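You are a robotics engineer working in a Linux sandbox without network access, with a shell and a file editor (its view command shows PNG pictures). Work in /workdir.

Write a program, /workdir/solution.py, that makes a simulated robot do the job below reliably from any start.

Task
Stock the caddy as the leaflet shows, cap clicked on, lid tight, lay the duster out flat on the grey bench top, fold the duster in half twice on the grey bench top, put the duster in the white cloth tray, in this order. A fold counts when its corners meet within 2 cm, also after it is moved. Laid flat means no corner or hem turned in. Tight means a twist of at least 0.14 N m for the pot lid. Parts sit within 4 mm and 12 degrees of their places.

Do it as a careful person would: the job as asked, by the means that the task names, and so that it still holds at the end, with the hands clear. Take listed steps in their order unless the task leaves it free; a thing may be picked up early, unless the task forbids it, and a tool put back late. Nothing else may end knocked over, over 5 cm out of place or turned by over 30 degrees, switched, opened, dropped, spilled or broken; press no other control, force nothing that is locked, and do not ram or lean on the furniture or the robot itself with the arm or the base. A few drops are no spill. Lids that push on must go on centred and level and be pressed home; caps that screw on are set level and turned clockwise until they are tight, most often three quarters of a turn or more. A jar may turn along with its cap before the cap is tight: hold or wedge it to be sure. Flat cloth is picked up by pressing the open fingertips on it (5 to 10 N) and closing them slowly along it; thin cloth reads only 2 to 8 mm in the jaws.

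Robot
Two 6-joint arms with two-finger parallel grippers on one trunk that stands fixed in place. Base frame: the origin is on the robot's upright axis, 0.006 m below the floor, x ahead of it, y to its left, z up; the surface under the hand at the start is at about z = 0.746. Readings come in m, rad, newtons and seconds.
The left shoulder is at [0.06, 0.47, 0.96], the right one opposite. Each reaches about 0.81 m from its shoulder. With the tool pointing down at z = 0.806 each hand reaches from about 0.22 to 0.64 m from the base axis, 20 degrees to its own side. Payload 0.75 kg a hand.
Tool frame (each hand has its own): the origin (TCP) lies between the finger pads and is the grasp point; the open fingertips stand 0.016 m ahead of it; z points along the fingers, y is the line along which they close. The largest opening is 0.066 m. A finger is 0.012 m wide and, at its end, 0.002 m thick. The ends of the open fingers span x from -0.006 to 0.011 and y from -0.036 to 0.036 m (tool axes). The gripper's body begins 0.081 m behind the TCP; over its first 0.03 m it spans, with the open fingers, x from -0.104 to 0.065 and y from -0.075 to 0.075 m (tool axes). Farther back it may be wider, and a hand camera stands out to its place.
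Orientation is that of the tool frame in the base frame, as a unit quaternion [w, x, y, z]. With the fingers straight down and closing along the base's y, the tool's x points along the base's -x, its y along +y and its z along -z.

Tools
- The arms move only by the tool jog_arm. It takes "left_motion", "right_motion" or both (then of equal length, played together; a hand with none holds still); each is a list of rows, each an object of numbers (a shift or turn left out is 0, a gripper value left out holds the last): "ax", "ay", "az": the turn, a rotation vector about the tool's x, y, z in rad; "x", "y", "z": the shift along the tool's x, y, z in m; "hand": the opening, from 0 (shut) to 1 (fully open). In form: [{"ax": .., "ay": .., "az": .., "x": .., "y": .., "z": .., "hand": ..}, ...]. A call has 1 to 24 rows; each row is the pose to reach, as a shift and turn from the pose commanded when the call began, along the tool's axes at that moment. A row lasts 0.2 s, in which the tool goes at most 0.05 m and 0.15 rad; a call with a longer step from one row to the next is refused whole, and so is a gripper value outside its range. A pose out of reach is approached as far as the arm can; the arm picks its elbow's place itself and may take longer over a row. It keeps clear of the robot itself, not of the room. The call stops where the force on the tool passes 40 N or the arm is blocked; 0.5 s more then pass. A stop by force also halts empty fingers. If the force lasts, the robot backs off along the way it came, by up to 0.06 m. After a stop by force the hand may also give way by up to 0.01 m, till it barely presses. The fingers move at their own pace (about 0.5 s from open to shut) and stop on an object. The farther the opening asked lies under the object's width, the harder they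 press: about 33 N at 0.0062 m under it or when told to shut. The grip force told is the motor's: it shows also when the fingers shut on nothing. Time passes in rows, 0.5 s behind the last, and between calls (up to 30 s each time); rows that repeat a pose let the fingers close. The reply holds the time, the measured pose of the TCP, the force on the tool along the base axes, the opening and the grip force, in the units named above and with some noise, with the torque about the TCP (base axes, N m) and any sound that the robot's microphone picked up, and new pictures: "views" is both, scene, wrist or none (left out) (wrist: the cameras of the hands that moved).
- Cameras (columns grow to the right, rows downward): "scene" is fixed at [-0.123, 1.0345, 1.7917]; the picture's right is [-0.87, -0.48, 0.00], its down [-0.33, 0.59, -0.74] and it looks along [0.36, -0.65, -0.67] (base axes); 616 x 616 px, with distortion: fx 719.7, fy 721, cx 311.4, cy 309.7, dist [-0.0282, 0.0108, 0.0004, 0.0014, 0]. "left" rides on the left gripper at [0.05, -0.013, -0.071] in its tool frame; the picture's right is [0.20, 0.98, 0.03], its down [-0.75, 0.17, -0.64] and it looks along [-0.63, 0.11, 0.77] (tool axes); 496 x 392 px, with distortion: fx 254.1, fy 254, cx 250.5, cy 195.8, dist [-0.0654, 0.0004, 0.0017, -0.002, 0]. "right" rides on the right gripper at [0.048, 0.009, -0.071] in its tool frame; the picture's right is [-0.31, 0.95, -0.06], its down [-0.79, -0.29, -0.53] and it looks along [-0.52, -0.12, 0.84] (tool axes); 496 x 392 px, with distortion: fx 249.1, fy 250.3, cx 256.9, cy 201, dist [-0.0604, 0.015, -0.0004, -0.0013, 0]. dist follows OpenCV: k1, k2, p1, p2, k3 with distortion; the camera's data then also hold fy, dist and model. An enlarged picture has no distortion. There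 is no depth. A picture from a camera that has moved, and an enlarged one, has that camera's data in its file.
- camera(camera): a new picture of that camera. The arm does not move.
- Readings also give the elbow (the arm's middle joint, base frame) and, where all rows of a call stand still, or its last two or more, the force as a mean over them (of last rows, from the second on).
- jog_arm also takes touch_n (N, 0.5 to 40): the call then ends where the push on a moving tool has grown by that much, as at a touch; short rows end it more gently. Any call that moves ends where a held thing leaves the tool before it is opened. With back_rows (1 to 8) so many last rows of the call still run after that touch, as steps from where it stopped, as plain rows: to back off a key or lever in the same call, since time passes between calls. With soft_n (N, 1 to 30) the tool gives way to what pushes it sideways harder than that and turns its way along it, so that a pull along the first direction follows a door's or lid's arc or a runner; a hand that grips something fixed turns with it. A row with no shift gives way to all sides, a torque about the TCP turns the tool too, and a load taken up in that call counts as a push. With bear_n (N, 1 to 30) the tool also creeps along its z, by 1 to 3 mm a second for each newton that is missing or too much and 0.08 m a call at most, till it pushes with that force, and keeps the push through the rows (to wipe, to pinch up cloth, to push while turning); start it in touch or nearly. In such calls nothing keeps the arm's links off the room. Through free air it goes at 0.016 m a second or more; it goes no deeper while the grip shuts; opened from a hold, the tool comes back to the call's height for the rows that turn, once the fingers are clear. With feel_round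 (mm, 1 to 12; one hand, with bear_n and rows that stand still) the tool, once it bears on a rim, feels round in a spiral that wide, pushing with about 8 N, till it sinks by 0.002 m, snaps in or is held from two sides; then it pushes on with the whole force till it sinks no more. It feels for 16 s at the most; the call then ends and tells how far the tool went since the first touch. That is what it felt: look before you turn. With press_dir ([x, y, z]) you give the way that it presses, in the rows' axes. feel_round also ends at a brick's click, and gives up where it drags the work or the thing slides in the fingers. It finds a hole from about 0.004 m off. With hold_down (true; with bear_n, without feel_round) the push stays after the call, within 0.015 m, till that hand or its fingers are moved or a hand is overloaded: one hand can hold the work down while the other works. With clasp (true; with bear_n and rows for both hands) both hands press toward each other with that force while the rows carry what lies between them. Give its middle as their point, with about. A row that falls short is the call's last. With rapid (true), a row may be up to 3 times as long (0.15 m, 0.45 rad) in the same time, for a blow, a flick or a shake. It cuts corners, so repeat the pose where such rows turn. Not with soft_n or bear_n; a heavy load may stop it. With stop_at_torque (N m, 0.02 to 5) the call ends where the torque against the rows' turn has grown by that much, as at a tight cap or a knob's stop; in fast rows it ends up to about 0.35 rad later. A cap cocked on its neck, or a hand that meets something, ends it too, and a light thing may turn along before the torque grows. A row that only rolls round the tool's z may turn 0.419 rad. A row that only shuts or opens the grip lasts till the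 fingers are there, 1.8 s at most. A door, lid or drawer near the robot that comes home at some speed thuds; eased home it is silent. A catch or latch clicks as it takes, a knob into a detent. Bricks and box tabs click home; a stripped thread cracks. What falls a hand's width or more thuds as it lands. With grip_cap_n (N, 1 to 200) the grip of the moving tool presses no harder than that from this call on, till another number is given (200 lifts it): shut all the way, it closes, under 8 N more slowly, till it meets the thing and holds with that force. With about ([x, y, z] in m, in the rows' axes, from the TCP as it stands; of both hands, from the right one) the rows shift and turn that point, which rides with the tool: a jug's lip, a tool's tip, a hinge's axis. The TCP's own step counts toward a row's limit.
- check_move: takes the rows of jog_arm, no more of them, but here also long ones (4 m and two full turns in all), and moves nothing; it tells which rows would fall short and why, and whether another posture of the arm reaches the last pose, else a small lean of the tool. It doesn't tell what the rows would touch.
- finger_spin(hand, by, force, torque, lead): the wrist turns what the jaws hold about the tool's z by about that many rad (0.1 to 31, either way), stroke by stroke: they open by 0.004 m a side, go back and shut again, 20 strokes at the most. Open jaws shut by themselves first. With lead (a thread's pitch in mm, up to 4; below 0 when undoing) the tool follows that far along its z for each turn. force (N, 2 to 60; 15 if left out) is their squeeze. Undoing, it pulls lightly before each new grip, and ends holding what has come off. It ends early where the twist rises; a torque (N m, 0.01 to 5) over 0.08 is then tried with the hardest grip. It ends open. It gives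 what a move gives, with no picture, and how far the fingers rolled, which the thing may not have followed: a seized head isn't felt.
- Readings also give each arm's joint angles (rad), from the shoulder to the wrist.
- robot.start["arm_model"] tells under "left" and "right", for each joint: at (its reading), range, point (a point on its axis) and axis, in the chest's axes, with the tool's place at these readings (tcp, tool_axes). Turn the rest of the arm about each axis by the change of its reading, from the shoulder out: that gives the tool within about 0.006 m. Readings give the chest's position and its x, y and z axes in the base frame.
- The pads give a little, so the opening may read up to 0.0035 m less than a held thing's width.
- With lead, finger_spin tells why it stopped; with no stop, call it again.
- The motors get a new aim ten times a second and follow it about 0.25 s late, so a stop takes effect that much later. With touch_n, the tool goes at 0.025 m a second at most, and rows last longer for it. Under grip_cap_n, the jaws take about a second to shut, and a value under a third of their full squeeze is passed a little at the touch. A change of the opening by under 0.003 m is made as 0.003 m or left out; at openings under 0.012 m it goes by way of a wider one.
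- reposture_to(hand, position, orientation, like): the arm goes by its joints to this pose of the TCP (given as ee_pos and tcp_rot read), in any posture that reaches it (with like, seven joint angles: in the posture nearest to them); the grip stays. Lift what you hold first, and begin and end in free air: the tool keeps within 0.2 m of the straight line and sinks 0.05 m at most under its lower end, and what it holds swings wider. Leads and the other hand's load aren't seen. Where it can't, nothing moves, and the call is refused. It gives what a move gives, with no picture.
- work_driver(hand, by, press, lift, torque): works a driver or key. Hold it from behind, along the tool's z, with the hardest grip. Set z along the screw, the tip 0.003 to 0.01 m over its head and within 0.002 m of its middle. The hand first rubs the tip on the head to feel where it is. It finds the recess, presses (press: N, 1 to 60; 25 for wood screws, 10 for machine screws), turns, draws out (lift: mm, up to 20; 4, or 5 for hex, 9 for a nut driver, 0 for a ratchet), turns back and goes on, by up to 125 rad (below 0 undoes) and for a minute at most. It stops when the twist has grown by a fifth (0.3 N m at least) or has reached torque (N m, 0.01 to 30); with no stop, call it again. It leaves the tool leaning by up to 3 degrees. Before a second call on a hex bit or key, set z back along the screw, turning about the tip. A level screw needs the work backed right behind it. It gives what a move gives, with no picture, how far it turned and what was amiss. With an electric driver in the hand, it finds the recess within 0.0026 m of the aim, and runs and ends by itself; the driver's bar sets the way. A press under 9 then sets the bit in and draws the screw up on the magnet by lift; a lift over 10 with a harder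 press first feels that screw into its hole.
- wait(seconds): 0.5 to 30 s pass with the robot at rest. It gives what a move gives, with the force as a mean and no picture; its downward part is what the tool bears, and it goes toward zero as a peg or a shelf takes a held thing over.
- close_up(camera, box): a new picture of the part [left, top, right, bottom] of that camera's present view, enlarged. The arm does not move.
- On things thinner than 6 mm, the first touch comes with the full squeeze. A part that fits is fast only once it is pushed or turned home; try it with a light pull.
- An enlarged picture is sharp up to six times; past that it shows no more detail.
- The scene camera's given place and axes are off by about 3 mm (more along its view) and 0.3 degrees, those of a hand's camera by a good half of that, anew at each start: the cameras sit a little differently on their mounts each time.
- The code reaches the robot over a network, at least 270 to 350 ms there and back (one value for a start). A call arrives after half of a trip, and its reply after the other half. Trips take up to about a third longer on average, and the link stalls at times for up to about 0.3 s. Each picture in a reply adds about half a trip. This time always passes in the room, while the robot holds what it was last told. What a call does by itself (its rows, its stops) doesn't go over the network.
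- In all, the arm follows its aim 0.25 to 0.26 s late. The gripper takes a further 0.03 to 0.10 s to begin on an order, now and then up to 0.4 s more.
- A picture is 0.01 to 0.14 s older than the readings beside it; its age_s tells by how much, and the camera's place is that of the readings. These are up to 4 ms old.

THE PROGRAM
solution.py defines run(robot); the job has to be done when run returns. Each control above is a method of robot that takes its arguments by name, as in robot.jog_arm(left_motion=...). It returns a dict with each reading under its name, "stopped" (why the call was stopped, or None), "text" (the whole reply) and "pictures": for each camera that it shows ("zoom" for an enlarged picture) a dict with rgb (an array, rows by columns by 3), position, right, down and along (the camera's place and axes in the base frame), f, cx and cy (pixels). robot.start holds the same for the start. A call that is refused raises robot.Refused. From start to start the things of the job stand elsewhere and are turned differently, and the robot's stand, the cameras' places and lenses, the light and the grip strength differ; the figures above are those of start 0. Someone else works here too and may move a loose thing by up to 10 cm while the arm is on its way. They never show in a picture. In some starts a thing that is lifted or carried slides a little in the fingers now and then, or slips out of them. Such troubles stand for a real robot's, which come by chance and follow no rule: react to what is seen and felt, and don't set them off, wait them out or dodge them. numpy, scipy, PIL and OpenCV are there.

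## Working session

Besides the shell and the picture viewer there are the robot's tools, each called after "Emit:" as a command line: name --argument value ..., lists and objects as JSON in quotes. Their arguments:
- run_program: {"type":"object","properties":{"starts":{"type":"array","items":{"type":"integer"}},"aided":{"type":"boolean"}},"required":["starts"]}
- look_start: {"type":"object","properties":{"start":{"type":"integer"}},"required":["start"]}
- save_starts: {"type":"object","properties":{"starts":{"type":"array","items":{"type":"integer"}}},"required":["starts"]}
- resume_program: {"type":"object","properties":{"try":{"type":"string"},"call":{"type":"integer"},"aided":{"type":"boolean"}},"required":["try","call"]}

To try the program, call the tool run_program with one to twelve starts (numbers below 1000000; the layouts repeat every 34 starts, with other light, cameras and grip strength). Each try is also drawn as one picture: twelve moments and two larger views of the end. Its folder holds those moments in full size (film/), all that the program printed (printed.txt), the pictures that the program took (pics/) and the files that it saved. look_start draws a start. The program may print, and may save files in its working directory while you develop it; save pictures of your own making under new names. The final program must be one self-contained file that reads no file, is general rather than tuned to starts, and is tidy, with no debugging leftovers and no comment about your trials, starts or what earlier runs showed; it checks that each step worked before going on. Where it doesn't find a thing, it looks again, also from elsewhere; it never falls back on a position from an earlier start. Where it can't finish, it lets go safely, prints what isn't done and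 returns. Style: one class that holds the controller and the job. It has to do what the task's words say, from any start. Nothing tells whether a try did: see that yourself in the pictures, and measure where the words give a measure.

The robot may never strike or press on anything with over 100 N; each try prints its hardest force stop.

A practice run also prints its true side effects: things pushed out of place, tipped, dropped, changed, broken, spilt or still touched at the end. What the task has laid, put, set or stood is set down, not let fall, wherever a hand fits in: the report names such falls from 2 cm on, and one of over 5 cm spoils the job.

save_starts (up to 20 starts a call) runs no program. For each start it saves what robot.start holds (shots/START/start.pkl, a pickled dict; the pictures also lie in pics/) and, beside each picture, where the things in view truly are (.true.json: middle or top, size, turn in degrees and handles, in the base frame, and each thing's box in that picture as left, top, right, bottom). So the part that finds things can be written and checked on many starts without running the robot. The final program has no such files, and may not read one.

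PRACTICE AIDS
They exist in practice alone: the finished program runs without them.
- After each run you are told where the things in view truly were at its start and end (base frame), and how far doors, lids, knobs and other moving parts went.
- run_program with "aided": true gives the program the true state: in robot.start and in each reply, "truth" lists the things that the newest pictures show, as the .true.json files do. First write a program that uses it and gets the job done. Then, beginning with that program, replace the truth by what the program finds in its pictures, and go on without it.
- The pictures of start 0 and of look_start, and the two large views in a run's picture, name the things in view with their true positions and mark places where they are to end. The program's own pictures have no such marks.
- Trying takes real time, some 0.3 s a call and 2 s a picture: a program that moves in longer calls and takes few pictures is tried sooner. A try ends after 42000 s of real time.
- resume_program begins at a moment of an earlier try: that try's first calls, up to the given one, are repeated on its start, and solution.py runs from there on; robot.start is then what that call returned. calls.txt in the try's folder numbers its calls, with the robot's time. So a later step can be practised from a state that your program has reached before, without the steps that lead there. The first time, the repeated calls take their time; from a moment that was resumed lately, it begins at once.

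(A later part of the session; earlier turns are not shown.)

```bash
cd /workdir && python3 - <<'EOF'
from dev.util import *
np.set_printoptions(precision=2)
ims=[]
for run,ns in (('015_start1/',(37,39)),('015_start3',(35,37)),('015_start18',(32,34))):
    V=views(run.rstrip('/')+('' if run[-1]!='/' else '/.')) if False else None
import dev.util as U
s=open('dev/util.py').read().replace("run=glob.glob(f'/workdir/runs/{run}*')[0];","run=sorted(glob.glob(f'/workdir/runs/{run}*'),key=len)[0];").replace("f=sorted(glob.glob(f'/workdir/runs/{run}*/state_","run=sorted(glob.glob(f'/workdir/runs/{run}*'),key=len)[0];f=sorted(glob.glob(f'{run}/state_")
open('dev/util.py','w').write(s);exec(s)
for run,n,lines in (('015_start1',39,[(150,190,300),(60,235,275)]),('015_start3',37,[(150,180,270),(180,140,200)]),('015_start18',34,[(250,220,350),(215,240,280)])):
    f,l=views(run)[n];v=load((f,l));k=(v['hsv'][...,1]<.2)&(v['hsv'][...,2]>.5);l['grey']=l['grey']*np.median(v['image'][k],0);v=load((f,l))
    for y,x0,x1 in lines: print(run,' '.join(f'{h:.0f}/{s:.2f}/{w:.1f}'.replace('0.','.') for h,s,w in v['hsv'][y,x0:x1:5]))
EOF
```

```text
015_start1 28/.34/1.2 28/.35/1.2 29/.39/1.1 31/.39/1.5 31/.38/1.5 31/.42/1.3 36/.96/.9 46/.71/1.8 46/.75/1.8 44/.73/1.6 33/.67/.8 30/.42/.9 29/.41/1.0 30/.40/1.1 29/.40/1.1 29/.41/1.2 29/.42/1.1 29/.40/1.1 30/.35/.8 34/.13/.5 13/.02/.4 33/.05/.3
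015_start1 43/.01/1.0 40/.01/.9 41/.67/.7 48/.75/.9 55/.54/1.9 52/.58/1.9 52/.56/1.5 36/.15/.7
015_start3 27/.41/1.2 27/.42/1.2 26/.42/1.1 27/.42/1.1 26/.41/1.0 25/.41/.9 26/.81/.8 36/.74/1.3 37/.75/1.5 37/.75/1.5 36/.73/1.3 31/.85/.6 27/.63/.5 28/.41/1.1 29/.42/1.2 28/.43/1.1 27/.42/1.0 28/.41/1.1
015_start3 31/.81/.5 30/.84/.5 29/.87/.5 27/.78/.5 26/.46/.7 27/.47/.7 26/.48/.8 26/.43/1.0 26/.41/1.1 27/.42/1.1 27/.42/1.1 26/.43/1.1
015_start18 38/.47/1.2 38/.46/1.2 37/.47/1.1 14/.51/.6 6/.74/.3 32/.64/.6 33/.64/.6 33/.67/.6 37/.46/1.1 37/.47/1.1 36/.48/1.1 37/.48/1.1 36/.48/1.1 37/.48/1.0 38/.47/1.0 38/.48/1.0 36/.48/.9 37/.54/.4 34/.87/.3 35/.94/.7 37/.94/.7 43/.82/.6 43/.83/.6 36/.48/.8 34/.03/.7 27/.01/.8
015_start18 38/.47/1.2 37/.47/1.1 33/.49/.9 31/.68/.6 32/.67/.6 33/.62/.7 31/.63/.7 37/.45/1.2
```

```bash
cd /workdir && python3 - <<'EOF'
s=open('src/10_head.py').read()
s=s.replace('''# Colours after white''','''# The bars: number of sides, length of the sided part, its colour.
BARS = {"brush": (8, 0.08, "red"), "rod": (6, 0.11, "brass"), "stone": (4, 0.1, "slate")}
BRISTLES = [(0.0062, 0.086, 0.112, "brass", False, True)]
# Colours after white''').replace('"wood": (34, 24, 0.2)}','"wood": (34, 24, 0.2), "brass": (42, 21, 0.56)}')
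open('src/10_head.py','w').write(s)
s=open('src/20_vision.py').read()
s=s.replace('''        else:
            middle, spread, least = HUES[colour]
''','''        elif colour == "slate":
            share = ramp(value, 0.08, 0.16) * ramp(value, 1.25, 1.05) * ramp(saturation, 0.3, 0.15)
        else:
            middle, spread, least = HUES[colour]
            saturation = saturation + 0.3 * np.maximum(value - 1.5, 0)
''')
s=s.replace('''def outline_of(name):''','''def bar_outline(name, eye):
    """The edges of a bar that are seen from the eye; two of its sides face along y."""
    sides, high, colour = BARS[name]
    angles = np.pi / 2 + np.arange(sides) * 2 * np.pi / sides
    seen = heading(angles) @ eye > RADIUS[name] + 0.02 * length(eye)
    low = RADIUS[name] / np.cos(np.pi / sides) * heading(angles - np.pi / sides)
    top, edges = low + high * UP, band_outline(BRISTLES, eye) if name == "brush" else []
    for i in range(sides):
        after = (i + 1) % sides
        if seen[i - 1] and not seen[i]:
            edges.append(line_outline(low[i], top[i], colour, 0.004))
        elif seen[i] and not seen[i - 1]:
            edges.append(line_outline(top[i], low[i], colour, 0.004))
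        elif seen[i] and sides < 8:
            edges.append(line_outline(top[i], low[i], "any", 0.0015 * sides))
        if seen[i] != (eye[2] > high):
            edges.append(line_outline(*top[[after, i] if seen[i] else [i, after]], colour, 0.001))
        if seen[i] != (eye[2] < 0):
            edges.append(line_outline(*low[[i, after] if seen[i] else [after, i]], colour, 0.001))
    return edges


def outline_of(name):''').replace('''    if name == "caddy":
        return caddy_outline
''','''    if name in BARS:
        return lambda eye: bar_outline(name, eye)
    if name == "caddy":
        return caddy_outline
''')
s=s.replace('''def trace_edges(''','''def contrast(first, second):
    """How plainly two colours differ, from 0 to 1."""
    step = length(first - second) / (0.3 + 0.2 * length(first + second))
    return step / (step + 0.12)


def agreement(view, outline, frames, gap):
    """For each of some like poses, how well an outline lies on edges with its colours inside."""
    eye, scores = carry(inverse(frames[0]), view["eye"]), [np.zeros((len(frames), 1))]
    gap = max(gap, 1.2 * length(eye) / view["lens"][0, 0])
    for points, directions, colour in outline(eye):
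        across = gap * unit(np.cross(eye - points, directions))
        inner, outer = (project(view, side @ frames[:, :3, :3].transpose(0, 2, 1) + frames[:, None, :3, 3])
                        for side in (points + across, points - across))
        score = contrast(sample(view["image"], inner), sample(view["image"], outer))
        if colour != "any":
            score *= sample(tint(view, colour), inner)
        if colour in HUES:
            score *= 1 - 0.7 * sample(tint(view, colour), outer)
        scores.append(score * in_picture(view, inner) * in_picture(view, outer))
    return np.hstack(scores).mean(1)


def polish(views, outline, start, spread, pivot):
    """Search at random round a pose for the one that agrees best with some views: (score, pose)."""
    random, to_pivot = np.random.default_rng(0), pose(np.eye(3), pivot)
    middle, shape = np.zeros(6), np.eye(6)
    for gap in (0.003, 0.0025, 0.002, 0.0015, 0.0012, 0.001, 0.0008, 0.0007, 0.0007):
        draws = middle + np.vstack([np.zeros(6), random.normal(size=(200, 6)) @ np.linalg.cholesky(shape).T])
        frames = start @ to_pivot @ np.array([nudge(draw * spread) for draw in draws]) @ inverse(to_pivot)
        scores = np.mean([agreement(view, outline, frames, gap) for view in views], 0)
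        order = np.argsort(0.002 * (draws ** 2).sum(1) - scores)
        best = draws[order[:20]]
        middle, shape = best.mean(0), 0.15 * shape + 0.85 * np.cov(best.T)
    return scores[order[0]], frames[order[0]]


def lying_poses(view, name, centre, half):
    """Likely poses, the best first, of a bar that lies near a place."""
    _, high, colour = BARS[name]
    cell, found = 0.0016, []
    local = level_grid(np.zeros(3), half + high / 2, cell)
    long, wide = round(high / 2 / cell), round(1.15 * RADIUS[name] / cell)
    for yaw in np.arange(0, np.pi, 0.06):
        grid = local @ about_z(yaw).T + centre
        pixels = project(view, grid)
        chart, share = sample(view["image"], pixels), sample(tint(view, colour), pixels)
        borders = []
        for axis, offset, run, play in ((0, wide, (2 * long, 1), (3, 1)), (1, long, (1, wide + 1), (1, 9))):
            for way in (-1, 1):
                edge = contrast(np.roll(chart, 1, axis), np.roll(chart, -1, axis)) * np.roll(share, way, axis)
                edge *= 1 - 0.7 * np.roll(share, -2 * way, axis) * (colour in HUES)
                borders.append(np.roll(cv2.dilate(cv2.blur(edge, run), np.ones(play)), -way * offset, axis))
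        score = ((borders[0] * borders[1]) ** 2 * borders[2] * borders[3]).clip(0) ** (1 / 6)
        score *= cv2.blur(share, (2 * long, wide + 1)) * (length(local) < half)
        for _ in range(3):
            middle = grid[np.unravel_index(score.argmax(), score.shape)]
            found.append((score.max(), yaw, middle))
            score *= length(grid - middle) > 0.015
    distinct = []
    for score, yaw, middle in sorted(found, key=lambda entry: -entry[0]):
        if len(distinct) < 4 and all(length(middle - carry(other, high / 2 * UP)) > 0.012 for _, other in distinct):
            rotations = [about_z(yaw + way) @ about_y(np.pi / 2) @ about_z(np.pi / 2) for way in (0, np.pi)]
            frames = [pose(rotation, middle - high / 2 * rotation[:, 2]) for rotation in rotations]
            ends = [sample(tint(view, "brass"), project(view, carry(frame, np.outer([0.09, 0.098, 0.106], UP)))).sum()
                    for frame in frames]
            distinct.append((score, frames[np.argmax(ends)]))
    return distinct


def trace_edges(''').replace('''set(colours) - {"any"}''','''set(colours) - {"any", "slate"}''')
open('src/20_vision.py','w').write(s)
EOF
python3 build.py - && cat > tmp/b1.py <<'EOF'
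from dev.util import *
import time
ims=[]
for run,ns in (('015_start1',(37,39)),('015_start3',(35,37)),('015_start18',(32,34))):
    j=state(run,'cal');Vs=[]
    for n in ns:
        f,l=views(run)[n];v=load((f,l));k=(v['hsv'][...,1]<.2)&(v['hsv'][...,2]>.5);l['grey']=l['grey']*np.median(v['image'][k],0);Vs.append(load((f,l)))
    I=[bgr(v['image']) for v in Vs]
    for name in BARS:
        t=time.time();c=lying_poses(Vs[0],name,j.place['rest'][:3,3]+.015*UP,.14);t1=time.time()
        R=[polish(Vs,outline_of(name),F,[.06,.06,.1,.003,.006,.003],.05*UP) for s,F in c];s,F=max(R,key=lambda r:r[0])
        print(run,name,[round(float(x[0]),2) for x in c],[round(float(x[0]),2) for x in R],j.miss(name,F),np.degrees(np.arccos(F[2,2])).round(),round(t1-t,1),round(time.time()-t1,1))
        for v,im in zip(Vs,I):
            for e in outline_of(name)(carry(inverse(F),v['eye'])):
                for p in project(v,carry(F,e[0])): cv2.circle(im,tuple(int(x) for x in p+.5),0,(255,255,0),-1)
    ims+=I
mont(ims[::2]+ims[1::2],'tmp/a.png',3)
EOF
python3 tmp/b1.py
```

```text
015_start1 brush [0.81, 0.15, 0.08, 0.07] [0.45, 0.24, 0.17, 0.2] ('vs truth', [0.8, -0.7, -0.1], -106.0, 90) 91.0 1.0 0.6
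015_start1 rod [0.54, 0.09, 0.09, 0.07] [0.63, 0.63, 0.22, 0.24] ('vs truth', [1.7, -0.3, -0.4], 78.0, 90) 92.0 1.0 0.5
015_start1 stone [0.75, 0.69, 0.65, 0.62] [0.34, 0.6, 0.35, 0.33] ('vs truth', [0.7, -1.6, -0.0], 76.0, 99) 82.0 0.9 0.5
015_start3 brush [0.75, 0.24, 0.14, 0.09] [0.43, 0.22, 0.12, 0.11] ('vs truth', [2.0, 0.2, -4.0], 16.0, 90) 91.0 0.9 0.6
015_start3 rod [0.37, 0.21, 0.1, 0.07] [0.71, 0.52, 0.26, 0.26] ('vs truth', [2.2, -0.4, -2.2], 158.0, 90) 92.0 1.0 0.5
015_start3 stone [0.75, 0.68, 0.56, 0.52] [0.73, 0.31, 0.33, 0.39] ('vs truth', [0.3, -1.2, -0.1], -22.0, 84) 98.0 1.0 0.4
015_start18 brush [0.74, 0.0, 0.0, 0.0] [0.58, 0.0, 0.0, 0.0] ('vs truth', [-2.4, 3.6, 0.3], -82.0, 77) 79.0 1.0 0.7
015_start18 rod [0.79, 0.2, 0.2, 0.12] [0.64, 0.51, 0.2, 0.43] ('vs truth', [-2.7, 1.9, -1.7], -82.0, 81) 99.0 1.1 0.5
015_start18 stone [0.69, 0.67, 0.6, 0.56] [0.33, 0.68, 0.4, 0.34] ('vs truth', [-1.2, 1.4, 2.0], -170.0, 90) 90.0 0.9 0.4
```

View /workdir/tmp/a.png

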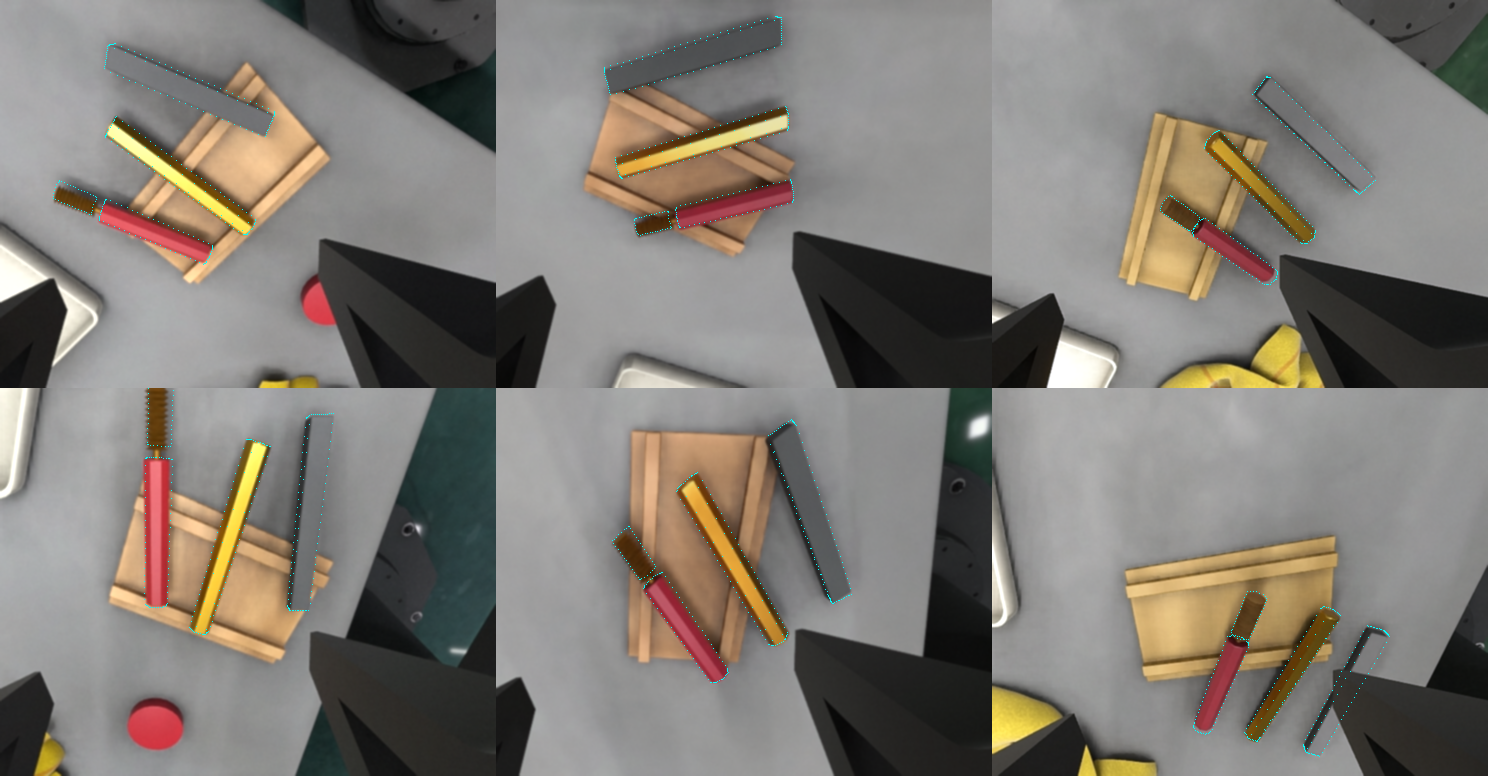

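```bash
cd /workdir && for r in 1 3 18; do grep -E '\] (over|settled|down|felt|borne|before)' runs/015_start$r/notes.txt | cut -c1-100 | head -18; done
```

```text
[59 105.3] before grip [ 0.42 -0.67 -0.43] lean 0.0
[66 115.8] over [0.95 0.31 3.67]
[69 119.1] settled [-0.33  0.3   1.51]
[70 120.7] down [ 1.17 -0.56 -3.17] [0.6 0.6 0.6]
[71 124.5] borne [  2.28  -0.98 -22.11] [-0.6  0.   7.2]
[83 139.9] before grip [ 0.78 -0.4   0.31] lean 0.0
[90 154.3] over [1.05 0.59 4.62]
[93 157.6] settled [-0.9   0.52  1.32]
[94 159.2] down [-0.05 -0.96 -3.66] [ 0.7 -1.4  1.9]
[95 162.9] borne [  1.29  -1.65 -23.12] [-1.6  0.6  9.2]
[105 178.4] before grip [-0.09 -0.88  0.36] lean 0.0
[112 189.2] over [-1.95 -1.78  2.68]
[115 192.4] settled [0.3  0.33 4.59]
[116 194.1] down [-0.5  -0.39 -4.73] [ 1.  -0.2  1.1]
[117 197.8] borne [  0.75  -1.14 -22.48] [0.2 1.  8.7]
[59 100.2] before grip [-1.12 -0.49 -1.17] lean 0.0
[66 110.6] over [ 1.2  -0.28  4.66]
[68 112.7] settled [-0.2   0.08  2.96]
[69 114.5] down [-0.28 -0.11 -5.05] [ 0.7 -0.9  0.7]
[70 118.2] borne [  1.06  -0.3  -21.5 ] [-1.3  0.3  4.9]
[79 130.3] before grip [-0.16 -0.45  1.43] lean 0.0
[86 143.7] over [ 0.87 -0.88  4.31]
[87 144.7] settled [-0.02  0.54  3.07]
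[88 146.3] down [ 1.62 -1.06 -1.25] [ 2.6  0.  12.3]
[89 150.2] felt [  1.32  -0.67 -22.83] [-1.1 -0.3  6. ]
[92 154.8] borne [  1.42  -0.65 -22.82] [-6.2  3.1  7.8]
[104 172.3] before grip [ 0.47 -0.54  0.7 ] lean 0.35
[111 186.3] over [ 3.08 -0.81  6.1 ]
[114 189.6] settled [-1.7   1.94  0.24]
[115 191.2] down [-0.81  1.12 -3.9 ] [1.2 0.1 0.8]
[116 194.9] borne [  0.66   0.38 -21.74] [0.6 0.3 7.2]
[55 98.0] before grip [ 0.75 -0.41 -0.35] lean 0.5
[62 109.8] over [ 0.87 -1.    3.8 ]
[65 112.9] settled [ 0.79 -1.05  2.92]
[66 114.6] down [4.41 1.33 0.51] [-2.   0.3  5.9]
[67 124.3] felt [  7.51  -2.14 -22.22] [1.3 0.  5. ]
[70 129.1] borne [  4.56  -0.45 -20.18] [-9.8  1.9  8.8]
[79 144.0] before grip [0.06 0.89 0.79] lean 0.65
[87 159.9] over [-0.55  1.07  2.53]
[90 163.4] settled [ 2.16 -1.24  6.  ]
[91 165.1] down [ 0.53  1.04 -5.79] [ 0.5 -0.1  1.9]
[92 168.8] borne [  2.76   0.69 -22.96] [-1.6  1.6  7.7]
[103 184.7] before grip [ 0.57 -0.08 -0.26] lean 0.65
[110 198.3] over [-1.68 -0.69 -0.02]
[113 201.5] settled [-1.26 -0.01 -1.46]
[114 203.2] down [ 0.74 -0.84 -2.22] [-6.5  3.7  1.8]
[115 207.0] borne [  0.43  -0.19 -46.15] [-6.2  4.5  2.2]
```

```bash
cd /workdir && python3 - <<'EOF'
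from dev.util import *
np.set_printoptions(precision=1,formatter={'float':lambda x:f'{x:6.1f}'})
for run,a,b in (('015_start1',54,71),('015_start1',86,95),('015_start3',100,116),('015_start18',84,92)):
    log=pickle.load(open(f'runs/{run}/log.pkl','rb'));h='left';pq=None
    for l,n in zip(log,log[1:]):
        if a<=l['n']<=b and l['control']=='jog_arm':
            q=l['q'][h];k=[0,1,2,4]
            if pq is not None: print(l['n'],f"{len(l['args'].get('left_motion',[])):2d}",'daim',((n['aim'][h]-l['aim'][h])[k]*1000).clip(-99,99),'dq',((q-pq)[k]*1000).clip(-99,99),'lag',(q-n['aim'][h])[k]*1000)
            pq=q
    print()
print([l for l in log if l['n']==92][0]['reply']['text'])
EOF
```

```text
57  3 daim [   6.4  -23.4   -0.6    0.6] dq [   6.9   -2.9    1.7    5.4] lag [  -0.7   17.1    2.3    6.7]
58  7 daim [  -6.0   99.0   79.0  -99.0] dq [  -8.3   99.0   76.4  -99.0] lag [  -3.1   -3.4   -0.4   11.1]
59  1 daim [   6.8  -23.2    1.2    0.0] dq [   6.7   -0.4    0.6   -1.5] lag [  -3.2   19.5   -1.0    9.6]
60  1 daim [   0.0    0.0    0.0    0.0] dq [  -0.3   -2.9    4.0   -3.6] lag [  -3.4   16.6    3.0    5.9]
61  6 daim [  -5.7  -99.0  -90.1   99.0] dq [  -0.4  -99.0  -70.3   99.0] lag [   1.8   17.0   22.8   -5.4]
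62  7 daim [  99.0   99.0  -99.0   99.0] dq [  99.0   99.0  -99.0   99.0] lag [  -1.4    1.3   18.9   -0.9]
63  5 daim [  -5.8   37.9   71.0  -99.0] dq [  -2.7   42.8   52.3  -90.1] lag [   1.6    6.1    0.2   14.3]
66  4 daim [   6.7   21.7  -23.4   -7.2] dq [   2.1   16.4   -5.8  -13.4] lag [  -3.0    0.9   17.8    8.1]
67  1 daim [   1.3   -0.7   16.3    0.0] dq [   0.3    0.2   10.8   -7.4] lag [  -4.0    1.7   12.3    0.7]
68  1 daim [   1.3  -26.0  -11.9    0.0] dq [   1.8   -0.1   -0.6   -0.4] lag [  -3.5   27.7   23.6    0.3]
69  1 daim [   0.6   -1.8    0.0    0.0] dq [   0.3   -0.1   -2.4    1.5] lag [  -3.8   29.3   21.1    1.7]
70  4 daim [  -7.6   36.8   13.2  -15.0] dq [  -2.0    9.1   -0.2  -12.2] lag [   1.8    1.7    7.7    4.6]
71 14 daim [   1.4   19.9   15.2  -45.1] dq [  -0.4   28.2   15.5  -46.7] lag [   0.0   10.0    8.0    3.0]

87  6 daim [   1.1   46.4   51.3  -91.5] dq [   0.1   47.9   50.7  -89.7] lag [  -7.8    5.5    7.5    7.6]
90  4 daim [   5.4   17.9  -14.5  -12.7] dq [   4.8   15.3   -0.3  -14.0] lag [  -8.4    2.8   21.7    6.3]
91  1 daim [   0.7    0.5    1.4    0.0] dq [   0.4    0.2    0.3   -4.8] lag [  -8.7    2.5   20.6    1.5]
92  1 daim [   0.6   -1.5   18.8    0.0] dq [   1.7    1.7    7.1    0.8] lag [  -7.6    5.7    9.0    2.3]
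93  1 daim [   0.7  -22.3  -15.6    0.0] dq [   2.4    0.6   -0.5   -0.8] lag [  -5.9   28.6   24.1    1.5]
94  4 daim [  -6.2   35.3   14.6  -15.8] dq [  -3.3    9.9   -1.4  -10.9] lag [  -3.0    3.3    8.0    6.4]
95 14 daim [  -2.9   21.1   16.0  -46.6] dq [   0.1   27.8   16.0  -50.0] lag [   0.0   10.0    8.0    3.0]

101  5 daim [  -0.7   99.0   21.8  -99.0] dq [   1.7   99.0   20.8  -99.0] lag [   2.0   18.7    5.0  -14.8]
102  1 daim [  -8.9  -23.5    2.7    0.0] dq [  -7.0   -2.7    3.9    0.9] lag [   3.9   39.6    6.2  -14.0]
103  1 daim [   9.1   -0.7  -16.6    0.5] dq [   7.4   -3.6   -5.6   -4.8] lag [   2.2   36.7   17.2  -19.2]
104  1 daim [   0.1    0.7   16.5    0.0] dq [  -0.2    0.3    1.9    1.8] lag [   1.9   36.2    2.6  -17.4]
105  1 daim [   0.0    0.0    0.0    0.0] dq [   0.2   -0.0    0.1    0.1] lag [   2.1   36.2    2.7  -17.3]
106  6 daim [  -6.3  -99.0  -53.0   99.0] dq [   0.9  -99.0  -33.9   99.0] lag [   9.3   41.9   21.8  -28.0]
107 23 daim [ -99.0   99.0  -99.0   99.0] dq [ -99.0   99.0  -99.0   99.0] lag [   1.1    9.4   29.8  -19.3]
108  5 daim [   7.5   32.5   76.1  -99.0] dq [   7.1   41.5   55.5  -91.2] lag [   0.7   18.3    9.3   -8.9]
111  4 daim [  -5.6   21.4  -25.5   -1.2] dq [  -1.9   19.7  -22.4   -3.7] lag [   4.4   16.6   12.4  -11.4]
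112  1 daim [   6.3   -0.7   22.1    0.7] dq [   1.7    1.6   18.6   -1.2] lag [  -0.2   18.9    8.9  -13.3]
113  1 daim [  -1.0  -22.9  -16.1    0.0] dq [  -0.2   -0.5  -21.0    5.3] lag [   0.6   41.2    4.0   -8.1]
114  1 daim [  -6.5    2.3   18.4    2.4] dq [  -5.1   -1.7   21.1   -4.1] lag [   2.0   37.3    6.6  -14.6]
115  4 daim [   7.4   29.3    5.6  -20.0] dq [   6.3    1.8   13.8  -19.0] lag [   0.9    9.7   14.9  -13.6]
116 14 daim [   2.4   22.7   22.9  -60.2] dq [   1.5   23.0   16.0  -43.5] lag [   0.0   10.0    8.0    3.0]

87  4 daim [  -6.9    7.7   14.9  -19.4] dq [  -4.0   11.6    8.7  -12.2] lag [   0.1   21.5    0.5    5.5]
88  1 daim [   5.1    2.5  -20.4    3.6] dq [   0.3    3.8   -2.2   -5.2] lag [  -4.7   22.8   18.7   -3.2]
89  1 daim [  -0.7  -25.2   17.8    0.0] dq [   0.2   -0.1    0.4    3.6] lag [  -3.8   47.8    1.3    0.4]
90  1 daim [  -0.7    0.0  -17.6    0.0] dq [   1.2   -0.1  -14.4    4.5] lag [  -1.9   47.7    4.5    4.9]
91  4 daim [  -0.1   31.0   33.3  -21.1] dq [  -0.1    7.3   28.4  -28.7] lag [  -1.9   24.0   -0.4   -2.7]
92 14 daim [  -1.2   43.5   -1.0  -46.5] dq [   0.8   29.5    7.4  -40.8] lag [   0.0   10.0    8.0    3.0]

time: 168.8
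left_ee_pos: [0.6946, 0.2582, 0.7964]
left_tcp_rot: [0.332, -0.091, 0.937, 0.063]
left_wrist_force: [-1.6, 1.6, 7.7]
left_mean force: [-1.24, 0.29, 4.94]
left_moment: [0.06, 0.17, 0.06]
left_grip_width: 0.0266
left_grasp_force: 21.4
left_joint angles: [0.45, 1.047, 0.0, 0.89, -0.658, 0.771, 1.023]
left_elbow: [0.3211, 0.3441, 1.058]
right_ee_pos: [0.3578, -0.3067, 1.0724]
right_tcp_rot: [0.003, -0.248, 0.969, 0.005]
right_wrist_force: [0.7, -0.1, 0.1]
right_mean force: [-0.14, -0.2, 0.2]
right_moment: [0.03, 0.06, 0.0]
right_grip_width: 0.0659
right_grasp_force: 0.1
right_joint angles: [0.497, -0.07, 0.0, 1.613, 0.007, 1.593, -0.003]
right_elbow: [0.0939, -0.452, 1.263]
left joints allow a turn about the tool's z of: [4.014, -1.92]
chest position: [-0.0002, -0.0001, 0.9599]
chest axes: [[1.0, 0.0, 0.0002], [0.0, 1.0, 0.0], [-0.0002, 0.0, 1.0]]
```

```bash
cd /workdir && python3 - <<'EOF'
s=open('src/30_control.py').read()
s=s.replace('''        self.sag = {hand: GRAVITY_LAG for hand in HANDS}
''','''        self.going = {hand: np.zeros(6) for hand in HANDS}
''')
a=s.index('    def lead(');b=s.index('    def play(')
s=s[:a]+'''    def lead(self, hand, path):
        """Aims that run ahead of a joint path by what gravity and friction will hold each joint back."""
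        offset = self.aim[hand] - self.q[hand] - self.going[hand] * FRICTION_LAG
        anchor, aims = self.q[hand], []
        for q in path:
            moved = np.abs(q - anchor) > 0.0005
            self.going[hand] = np.where(moved, np.sign(q - anchor), self.going[hand])
            anchor = np.where(moved, q, anchor)
            aims.append(q + offset + self.going[hand] * FRICTION_LAG)
        return np.array(aims)

'''+s[b:]
a=s.index('            if not reply["whole"] or "bear_n"');b=s.index('    @staticmethod\n    def row')
s=s[:a]+'''            if not reply["whole"]:
                self.aim[hand], self.going[hand] = self.q[hand] - GRAVITY_LAG, np.zeros(6)
            elif "bear_n" in options:
                place = forward(hand, self.q[hand] - GRAVITY_LAG)[:3, 3]
                self.aim[hand] = backward(hand, pose(origin[hand][:3, :3], place))
        return reply

'''+s[b:]
a=s.index('        reply = self.play({hand: self.lead');b=s.index('    @staticmethod\n    def eased')
s=s[:a]+'''        return self.play({hand: self.lead(hand, path) for hand, path in paths.items()}, widths, **options)

'''+s[b:]
a=s.index('    def settle(')
s=s[:a]+'''    def inch(self, hand, goal, point):
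        """One short step of a point of the tool toward its goal; gives what is still missing.

        A joint that has to turn back does so less exactly, so the others stand in for it if they can.
        """
        weights = np.array([0.025, 0.025, 0.01, 1.0, 1.0, 0.5])
        tool = self.tool(hand)
        miss = np.r_[turn_vector(goal[:3, :3] @ tool[:3, :3].T), carry(goal, point) - carry(tool, point)] * weights
        rates = joint_rates(hand, self.q[hand] + self.zero[hand], point) * weights[:, None]
        options = []
        for used in itertools.product((0, 1), repeat=6):
            change = np.linalg.solve((rates * used).T @ (rates * used) + 2e-5 * np.eye(6), miss @ (rates * used))
            doubt = np.where(change * self.going[hand] > 0, 0.0005, 0.5 * FRICTION_LAG) * used
            options.append((((miss - rates @ change) ** 2).sum() + ((rates * doubt) ** 2).sum(), change))
        change = min(options, key=lambda option: option[0])[1]
        aim = self.aim[hand]
        end = self.lead(hand, [self.q[hand] + change])[0]
        self.play({hand: [aim + part * (end - aim) for part in self.parts]})
        return carry(goal, point) - carry(self.tool(hand), point)

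'''
s=s.replace("rates = point_rates(hand, q)","rates = joint_rates(hand, q)[3:]")
open('src/30_control.py','w').write(s)
s=open('src/10_head.py').read()
a=s.index('def point_rates');b=s.index('def joint_room')
s=s[:a]+'''def joint_rates(hand, q, point=(0.0, 0.0, 0.0)):
    """How the tool turns, and a point that rides with it moves, with each joint."""
    here = forward(hand, q)
    moved = [forward(hand, q + 1e-5 * step) for step in np.eye(6)]
    return np.array([np.r_[turn_vector(tool[:3, :3] @ here[:3, :3].T), carry(tool, point) - carry(here, point)]
                     for tool in moved]).T / 1e-5


'''+s[b:]
s=s.replace("\n\n\n\ndef hand_points","\n\n\ndef hand_points").replace("OPENING = 0.066","STIFFNESS = np.array([150.0, 265.0, 227.0, 78.0, 37.0, 10.0])\nOPENING = 0.066")
open('src/10_head.py','w').write(s)
s=open('dev/harness.py').read().replace("setdefault('sag', {h: GRAVITY_LAG for h in HANDS})","setdefault('going', {h: np.zeros(6) for h in HANDS})");open('dev/harness.py','w').write(s)
EOF
cat > tmp/x6.py <<'EOF'
STATE='/workdir/runs/016_start1/state_153_cap.pkl'
def experiment(j):
    h='left';j.call('wait',seconds=.5)
    for parts in ((1,),(.5,1,1),(.25,.5,.75,1,1)):
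      j.parts=parts
      for r,b,yaw,lean,pt in ((.5,-.1,0,0,.07),(.36,-.5,.8,0,.1),(.56,-.95,-.7,0,.02),(.62,-1.0,.5,.45,.05)):
        T=pose(pointing_down(b+yaw,lean),SHOULDER[h]*[1,1,0]+r*heading(b)+(j.level+.06)*UP);pt=-pt*T[2,:3]
        j.travel(h,j.posture(h,shifted(T,.06*UP)));j.slide(h,shifted(T,.014*UP),.012);E=[]
        for z in (.011,.008,.006,.004,.002,0,-.002,-.004): E.append(j.inch(h,shifted(T,z*UP),pt)@about_z(b)*1000)
        j.note(len(parts),r,' '.join('%.1f,%.1f,%.1f'%tuple(e) for e in E),np.degrees(length(turn_vector(T[:3,:3].T@j.tool(h)[:3,:3]))).round(1))
    # stiffness: press the shut tips on the caddy's top
    p=carry(j.place['caddy'],[.027,-.032,.03]);T=pose(pointing_down(0),p-pointing_down(0)@TIPS)
    j.travel(h,j.posture(h,shifted(T,.12*UP)),0);j.slide(h,shifted(T,.004*UP));j.inch(h,T,TIPS);j.inch(h,T,TIPS);a=j.aim[h];q0=j.q[h];J=joint_rates(h,q0+j.zero[h],TIPS)
    for F in (5,10,20,28,10,0):
        j.play({h:[a-J[5]*F/STIFFNESS]*4});j.note('push',F,j.force(h),(carry(j.tool(h),TIPS)-p)*1000,(j.aim[h]-a-j.q[h]+q0)*1000,J[5])
    j.slide(h,shifted(T,.1*UP))
EOF
python3 build.py tmp/x6.py
```

```text
(no output)
```

Emit:
resume_program --try "016_start1" --call 153 --aided true

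```text
start 1: the program ran to its end; ended at 495 s after 134 calls; force stops 1, the hardest at 42 N; side effects: none; picture: runs/017_start1/film.png
truly, at the start (base frame, m): care caddy middle [0.513, 0.212, 0.761], turned -91.0 degrees; spray can middle [0.39, 0.393, 0.797], turned -151.0 degrees; grease pot middle [0.378, 0.129, 0.772], turned 153.0 degrees; oil bottle middle [0.536, 0.396, 0.796], turned 115.0 degrees; wire brush middle [0.392, -0.287, 0.765], turned -106.0 degrees; brass rod middle [0.349, -0.27, 0.764], turned 78.0 degrees; polishing stone middle [0.304, -0.289, 0.76], turned 76.0 degrees; can cap middle [0.353, -0.014, 0.76], turned 99.0 degrees; pot lid middle [0.381, -0.121, 0.753], turned 28.0 degrees; duster middle [0.554, -0.073, 0.764], its own corners [[0.469, -0.009, 0.747], [0.477, -0.124, 0.765], [0.623, -0.083, 0.747], [0.597, 0.039, 0.747]], 29% lying open; tool rest middle [0.35, -0.245, 0.752], turned -104.0 degrees; cloth tray middle [0.532, -0.421, 0.759], turned -106.0 degrees
truly, at the end (base frame, m): care caddy middle [0.514, 0.212, 0.761], turned -91.0 degrees; spray can middle [0.533, 0.276, 0.804], turned -156.0 degrees; grease pot middle [0.531, 0.153, 0.779], turned 131.0 degrees; oil bottle middle [0.532, 0.216, 0.803], turned 38.0 degrees; wire brush middle [0.392, -0.287, 0.765], turned -106.0 degrees; brass rod middle [0.349, -0.27, 0.764], turned 78.0 degrees; polishing stone middle [0.304, -0.289, 0.76], turned 76.0 degrees; can cap middle [0.533, 0.276, 0.847], turned 119.0 degrees; pot lid middle [0.381, -0.121, 0.753], turned 28.0 degrees; duster middle [0.554, -0.073, 0.764], its own corners [[0.469, -0.009, 0.747], [0.477, -0.124, 0.765], [0.623, -0.083, 0.747], [0.597, 0.039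, 0.747]], 29% lying open; grey bench top top [0.595, -0.093, 0.746], turned -88.0 degrees; white cloth tray top [0.532, -0.421, 0.75], turned -106.0 degrees; leaflet middle [0.757, 0.261, 0.879], turned -92.0 degrees; tool rest middle [0.35, -0.245, 0.752], turned -104.0 degrees; cloth tray middle [0.532, -0.421, 0.759], turned -106.0 degrees
```

```bash
cd /workdir && cat runs/017*/notes.txt
```

```text
[164 265.6] 1 0.5 -0.9,-0.2,-0.4 0.7,0.7,-0.0 2.5,-0.4,1.6 -0.7,-2.7,-0.1 -1.0,-1.4,-0.5 -0.4,0.5,-0.4 3.6,0.5,3.2 1.7,0.8,1.4 1.0
[174 281.4] 1 0.36 -0.7,-0.5,-0.1 -0.5,-0.6,-0.0 1.0,-0.1,0.1 1.3,-0.2,0.7 0.2,0.5,0.4 1.5,0.7,0.2 0.9,0.6,-0.3 -4.2,-1.2,-0.8 1.0
[184 296.2] 1 0.56 0.3,-0.6,1.2 -0.1,-0.3,-0.9 -0.8,0.5,-0.1 -1.8,0.4,-1.0 -0.5,1.4,-0.4 1.4,0.1,3.3 0.7,0.0,1.7 -0.9,0.1,-0.2 0.8
[194 310.3] 1 0.62 -0.1,0.8,0.5 0.6,0.4,0.4 2.0,0.0,2.5 2.1,0.1,1.3 -0.2,0.2,-0.6 -3.4,-0.1,-1.4 -2.9,1.4,-2.8 0.3,0.2,-1.4 1.2
[205 331.4] 3 0.5 -0.0,-1.1,1.6 1.2,-0.1,0.7 -0.6,0.9,-0.9 -0.0,0.5,-0.3 3.8,0.1,3.4 1.8,-0.9,1.5 -3.3,-1.0,-0.4 -2.4,0.2,-1.0 0.9
[215 350.2] 3 0.36 1.7,0.6,0.5 1.7,-0.1,0.7 -1.0,-0.5,0.2 -2.6,-0.4,-1.5 1.0,0.0,1.4 1.6,-0.0,0.4 -0.6,0.2,-0.5 -1.2,0.2,-0.3 0.3
[225 368.3] 3 0.56 0.5,-0.6,2.3 -0.2,-0.1,-0.5 0.7,0.0,0.4 1.6,-0.0,1.4 -0.8,0.4,-0.7 -0.4,0.4,0.5 1.1,-0.7,0.5 -0.2,-0.2,-1.6 0.6
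[235 385.4] 3 0.62 0.0,0.5,1.1 0.5,-0.5,0.9 -0.2,-0.6,-0.4 0.4,0.8,2.2 0.1,0.3,0.0 0.9,0.1,-1.2 -0.6,0.6,0.1 -0.9,0.4,-1.4 1.3
[246 409.6] 5 0.5 1.0,0.5,1.7 1.3,0.1,-0.4 -1.5,-1.1,-1.4 0.7,0.2,0.5 1.7,-0.3,1.4 -0.6,-0.4,0.9 -1.7,-0.4,-0.6 -0.6,0.9,-0.3 0.8
[256 431.8] 5 0.36 -0.3,-0.4,0.3 0.0,-0.4,-0.2 0.6,-0.4,0.2 1.7,0.4,1.5 2.0,0.4,-0.0 -2.6,-0.2,-0.5 -1.1,-0.1,-0.1 0.4,-0.1,0.6 0.5
[266 453.2] 5 0.56 0.3,0.4,1.5 0.9,0.2,0.7 1.4,0.2,1.7 1.1,-0.9,-0.4 -2.6,0.9,-2.1 -1.0,1.1,-0.7 0.3,-0.6,-0.4 -0.3,-0.6,-0.4 1.2
[276 473.6] 5 0.62 -0.6,0.9,1.1 -0.3,0.9,0.0 1.6,0.2,2.7 1.0,0.2,0.4 -1.3,0.6,-2.1 0.4,-1.3,1.3 0.3,-0.1,0.7 0.5,0.2,0.5 1.0
[281 484.4] push 5 [-4.9  3.1 13.6] [-0.12  0.42 -0.17] [ 0.07  7.22  9.84 -0.02 -3.92  0.01] [ 0.   -0.51 -0.26  0.    0.   -0.  ]
[282 486.1] push 10 [-1.   0.1 17.5] [-0.07  0.5  -0.18] [-1.18 16.8  15.52  3.86 -4.33 -2.98] [ 0.   -0.51 -0.26  0.    0.   -0.  ]
[283 487.8] push 20 [-0.6  0.5 26. ] [-0.    0.51 -0.16] [-1.1  35.95 26.99  3.81 -5.07 -2.97] [ 0.   -0.51 -0.26  0.    0.   -0.  ]
[284 489.4]    >> jog_arm stopped in row 4 (left hand): the force on the tool passed its limit at 42 N (the readings are from after the stop); the commanded pose is now the measured one | stops so far: 1, the hardest at 42 N / stopped in row 4 (left hand): the force on the tool passed its limit at 42 N (the readings are from after the stop); the commanded pose is now the measured one
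[284 489.4] push 28 [-1.9  1.4  0. ] [-0.65  2.72  0.11] [ -8.64  49.69  26.02  14.27 -10.85 -10.95] [ 0.   -0.51 -0.26  0.    0.   -0.  ]
[285 491.0]    >> jog_arm None | stops so far: 1, the hardest at 42 N
[285 491.0] push 10 [ 1.1 -0.6 -1.5] [ 1.28 -4.29  7.99] [-10.35  32.45  16.21  11.8   -1.06  -8.98] [ 0.   -0.51 -0.26  0.    0.   -0.  ]
[286 492.7]    >> jog_arm None | stops so far: 1, the hardest at 42 N
[286 492.7] push 0 [-1.2  0.8 -2.9] [ 7.34 -8.38 20.6 ] [-10.23  30.55  18.48  11.92  -2.22  -9.  ] [ 0.   -0.51 -0.26  0.    0.   -0.  ]
[287 494.8]    >> jog_arm None | stops so far: 1, the hardest at 42 N
```

```bash
cd /workdir && cat > tmp/jj.py <<'EOF'
from dev.util import *
np.set_printoptions(precision=1,formatter={'float':lambda x:f'{x:5.1f}'})
log=pickle.load(open(glob.glob(f'runs/{sys.argv[1]}*/log.pkl')[0],'rb'));h='left';pq=None
for l,n in zip(log,log[1:]):
    q=l['q'][h];k=[0,1,2,3,4]
    if any(int(a)<=l['n']<=int(a)+8 for a in sys.argv[2:]):
        print(l['n'],((n['aim'][h]-l['aim'][h])[k]*1000).clip(-99,99),'dq',((q-pq)[k]*1000).clip(-99,99),'lag',(q-n['aim'][h])[k]*1000,l['reply']['left_joint angles'][2])
    pq=q
EOF
python3 tmp/jj.py 017 156 197 238 258
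```

```text
156 [  7.1  91.8  54.8  16.9 -99.0] dq [  4.5  95.0  50.7  10.8 -99.0] lag [ -5.7  59.1  22.6 -33.0   0.3] 0.0
157 [  0.0   5.0   0.0   1.2  -3.1] dq [  0.1   4.4  -0.1   0.0  -5.8] lag [ -5.6  58.5  22.5 -34.2  -2.5] 0.0
158 [  0.0   6.7   0.0   1.0  -1.9] dq [  0.4   4.6   3.8   3.1  -3.4] lag [ -5.3  56.4  26.3 -32.1  -4.0] 0.0
159 [  0.0   4.1   0.0 -12.9  -6.0] dq [ -0.8   7.2   0.1  -2.9   0.4] lag [ -6.1  59.5  26.5 -22.1   2.4] 0.0
160 [  0.8   0.7   0.0   0.0  -9.7] dq [ -0.2   0.7  -0.1  -9.1 -12.3] lag [ -7.1  59.5  26.4 -31.2  -0.2] 0.0
161 [  5.4   4.2   0.0  -0.0  -0.7] dq [  3.5   3.2   0.1  -1.8  -3.6] lag [ -9.0  58.5  26.5 -33.0  -3.1] 0.0
162 [  2.8   4.8   0.0   0.0   0.0] dq [  3.7   0.4   7.2  -0.1  -9.0] lag [ -8.0  54.2  33.6 -33.1 -12.2] 0.0
163 [  0.0   4.8   0.0  -1.8  -2.6] dq [  0.1  11.7  -0.6   0.0   5.7] lag [ -7.9  61.0  33.1 -31.2  -3.8] 0.0
164 [  0.0   0.0   0.0  -2.2 -13.2] dq [  1.0   0.2  -0.0  -1.0  -7.1] lag [ -6.9  61.3  33.0 -30.0   2.3] 0.0
197 [ -1.5  59.8  51.3  76.0 -99.0] dq [ -2.2  65.8  44.0  65.9 -99.0] lag [ -1.3  60.9  17.9 -37.9   2.5] 0.0
198 [  0.0   0.0   7.4  11.4  -5.7] dq [ -2.6   2.2   9.4  12.1 -10.7] lag [ -3.9  63.1  19.9 -37.2  -2.5] 0.0
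199 [  0.0   2.7   0.0   4.7  -2.0] dq [  0.1   3.7   1.0   4.0   0.1] lag [ -3.8  64.1  20.9 -37.8  -0.4] 0.0
200 [  0.0   2.5   0.0   0.0  -6.4] dq [ -1.1  -0.0   1.4   6.6  -8.4] lag [ -4.9  61.5  22.3 -31.2  -2.5] 0.0
201 [ -1.8   5.9   0.0  -0.0  -2.7] dq [ -1.0   1.2   7.6   0.4 -10.7] lag [ -4.1  56.8  29.9 -30.8 -10.4] 0.0
202 [ -0.9   4.7   0.0  -0.0  -3.7] dq [ -0.8  12.7  -2.1  -0.3   7.1] lag [ -4.0  64.8  27.8 -31.1   0.3] 0.0
203 [  0.0   0.0   0.0   0.0 -14.2] dq [ -1.2   0.4  -0.5  -1.7  -7.2] lag [ -5.2  65.2  27.3 -32.8   7.4] 0.0
204 [  0.0   0.9   0.0   4.0  -7.4] dq [  0.1   0.1   0.1   0.0 -19.0] lag [ -5.1  64.4  27.4 -36.8  -4.2] 0.0
205 [  0.0   0.0   9.2   4.0  -2.1] dq [  0.0   2.6   0.6   5.0   0.2] lag [ -5.0  67.0  18.8 -35.8  -1.9] 0.0
238 [ -2.0  59.0  53.5  77.9 -99.0] dq [ -4.0  65.0  42.7  70.0 -99.0] lag [ -2.0  63.8  14.7 -36.4   5.3] 0.0
239 [  0.0   0.0  10.9  11.9 -13.0] dq [ -1.3  -0.1  17.6  16.9 -19.3] lag [ -3.3  63.6  21.4 -31.5  -1.0] 0.0
240 [ -1.0   2.7   0.0   0.0  -5.8] dq [ -0.7   2.1  -0.3  -0.2  -0.2] lag [ -3.0  63.1  21.1 -31.7   4.6] 0.0
241 [  0.0   4.8   0.0   0.0  -8.5] dq [ -1.1   1.6   0.5  -2.7 -12.5] lag [ -4.1  59.9  21.6 -34.4   0.6] 0.0
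242 [  0.0   7.0   0.0   4.5   0.0] dq [  0.1   5.5   4.8   5.0  -3.3] lag [ -4.0  58.4  26.4 -33.9  -2.7] 0.0
243 [  0.0   2.9   0.0  -0.0  -5.1] dq [ -0.8   5.5   0.5  -0.3  -1.8] lag [ -4.8  61.0  26.9 -34.2   0.6] 0.0
244 [  0.0   1.2   0.0   1.4  -7.2] dq [ -0.1   3.5  -0.7  -0.0 -10.3] lag [ -4.9  63.2  26.3 -35.6  -2.4] 0.0
245 [  0.0   2.4   0.0   1.6   0.0] dq [  0.1   0.5   0.6   0.0  -5.7] lag [ -4.8  61.4  26.9 -37.2  -8.2] 0.0
246 [  0.0   4.4   1.8   1.6   0.0] dq [  0.2   4.6   0.2   5.1   0.3] lag [ -4.7  61.6  25.3 -33.7  -7.8] 0.0
258 [  7.8  66.8  48.2 -50.2 -99.0] dq [  9.8  70.8  24.5 -42.4 -92.9] lag [-12.7  55.9  31.4  43.1  -4.4] 0.0
259 [  0.0   0.0  12.3  -3.0 -12.9] dq [  1.8  -0.1  17.7  -5.7 -19.2] lag [-10.9  55.7  36.8  40.4 -10.7] 0.0
260 [  0.0   2.8   0.0  -1.9  -3.4] dq [ -0.3   4.1  -0.2  -0.1   0.2] lag [-11.2  57.0  36.6  42.2  -7.1] 0.0
261 [  0.0   2.4   0.0  -1.0  -6.1] dq [  0.1   5.5   0.0   0.0  -2.2] lag [-11.2  60.2  36.6  43.2  -3.1] 0.0
262 [  0.0   0.0   0.0  -1.1  -6.4] dq [  0.5  -0.1  -0.2  -6.8  -1.2] lag [-10.7  60.1  36.4  37.5   2.1] 0.0
263 [  1.6   4.3   0.0   0.0  -8.1] dq [  3.3   0.1   0.6  -0.2 -17.5] lag [ -9.0  56.0  37.0  37.2  -7.3] 0.0
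264 [  0.0   4.4   5.9  -4.0   0.0] dq [  0.4   3.9   4.6   0.1  -2.3] lag [ -8.6  55.4  35.7  41.4  -9.7] 0.0
265 [  0.0   5.1   0.0  -5.1   0.0] dq [ -0.4   3.8   0.5  -7.1   2.0] lag [ -9.0  54.2  36.1  39.4  -7.6] 0.0
266 [  1.1   4.3   0.0   0.0  -4.7] dq [ -0.1   4.0  -0.6  -0.0  -5.1] lag [-10.1  53.9  35.5  39.3  -8.0] 0.0
```

```bash
cd /workdir && tail -n 2 runs/017*/calls.txt | cut -c1-400; cat > tmp/x7.py <<'EOF'
def experiment(j):
    h='left';np.set_printoptions(formatter={'float':lambda x:f'{x:5.1f}'})
    for mode in ('translate','roll','j2','j5'):
        T=pose(pointing_down(-.3),SHOULDER[h]*[1,1,0]+.45*heading(-.3)+.95*UP)
        j.play({h:j.joint_path(h,j.aim[h],backward(h,shifted(T,.05*UP)))});j.play({h:j.joint_path(h,j.aim[h],backward(h,T),.012)})
        for k in range(10):
            q=j.q[h];a=j.aim[h];s=k<8
            if mode=='translate': b=backward(h,shifted(forward(h,a),-.002*UP*s))
            if mode=='roll': b=a+np.array([0,.004*s,0,0,0,.05])
            if mode=='j2': b=a+np.array([0,.004*s,0,0,0,0])
            if mode=='j5': b=a+np.array([.002*s,0,0,0,-.004*s,0])
            j.play({h:[b,b]});j.note(mode,(b-a)*1000,(j.q[h]-q)*1000)
EOF
python3 build.py tmp/x7.py
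```

```text
286 492.7 s jog_arm
287 494.8 s jog_arm
```

Emit:
run_program --starts '[1]'

```text
start 1: the program ran to its end; ended at 68 s after 48 calls; force stops 0; side effects: none; picture: runs/018_start1/film.png
truly, at the start (base frame, m): care caddy middle [0.513, 0.212, 0.761], turned -91.0 degrees; spray can middle [0.39, 0.393, 0.797], turned -151.0 degrees; grease pot middle [0.378, 0.129, 0.772], turned 153.0 degrees; oil bottle middle [0.536, 0.396, 0.796], turned 115.0 degrees; wire brush middle [0.392, -0.287, 0.765], turned -106.0 degrees; brass rod middle [0.349, -0.27, 0.764], turned 78.0 degrees; polishing stone middle [0.304, -0.289, 0.76], turned 76.0 degrees; can cap middle [0.353, -0.014, 0.76], turned 99.0 degrees; pot lid middle [0.381, -0.121, 0.753], turned 28.0 degrees; duster middle [0.554, -0.073, 0.764], its own corners [[0.469, -0.009, 0.747], [0.477, -0.124, 0.765], [0.623, -0.083, 0.747], [0.597, 0.039, 0.747]], 29% lying open; tool rest middle [0.35, -0.245, 0.752], turned -104.0 degrees; cloth tray middle [0.532, -0.421, 0.759], turned -106.0 degrees
truly, at the end (base frame, m): care caddy middle [0.513, 0.212, 0.761], turned -91.0 degrees; spray can middle [0.39, 0.393, 0.797], turned -151.0 degrees; grease pot middle [0.378, 0.129, 0.772], turned 153.0 degrees; oil bottle middle [0.536, 0.396, 0.796], turned 115.0 degrees; wire brush middle [0.392, -0.287, 0.765], turned -106.0 degrees; brass rod middle [0.349, -0.27, 0.764], turned 78.0 degrees; polishing stone middle [0.304, -0.289, 0.76], turned 76.0 degrees; can cap middle [0.353, -0.014, 0.76], turned 99.0 degrees; pot lid middle [0.381, -0.121, 0.753], turned 28.0 degrees; duster middle [0.554, -0.073, 0.764], its own corners [[0.469, -0.009, 0.747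], [0.477, -0.124, 0.765], [0.623, -0.083, 0.747], [0.597, 0.039, 0.747]], 29% lying open; tool rest middle [0.35, -0.245, 0.752], turned -104.0 degrees; leaflet middle [0.757, 0.261, 0.879], turned -92.0 degrees; cloth tray middle [0.532, -0.421, 0.759], turned -106.0 degrees
```

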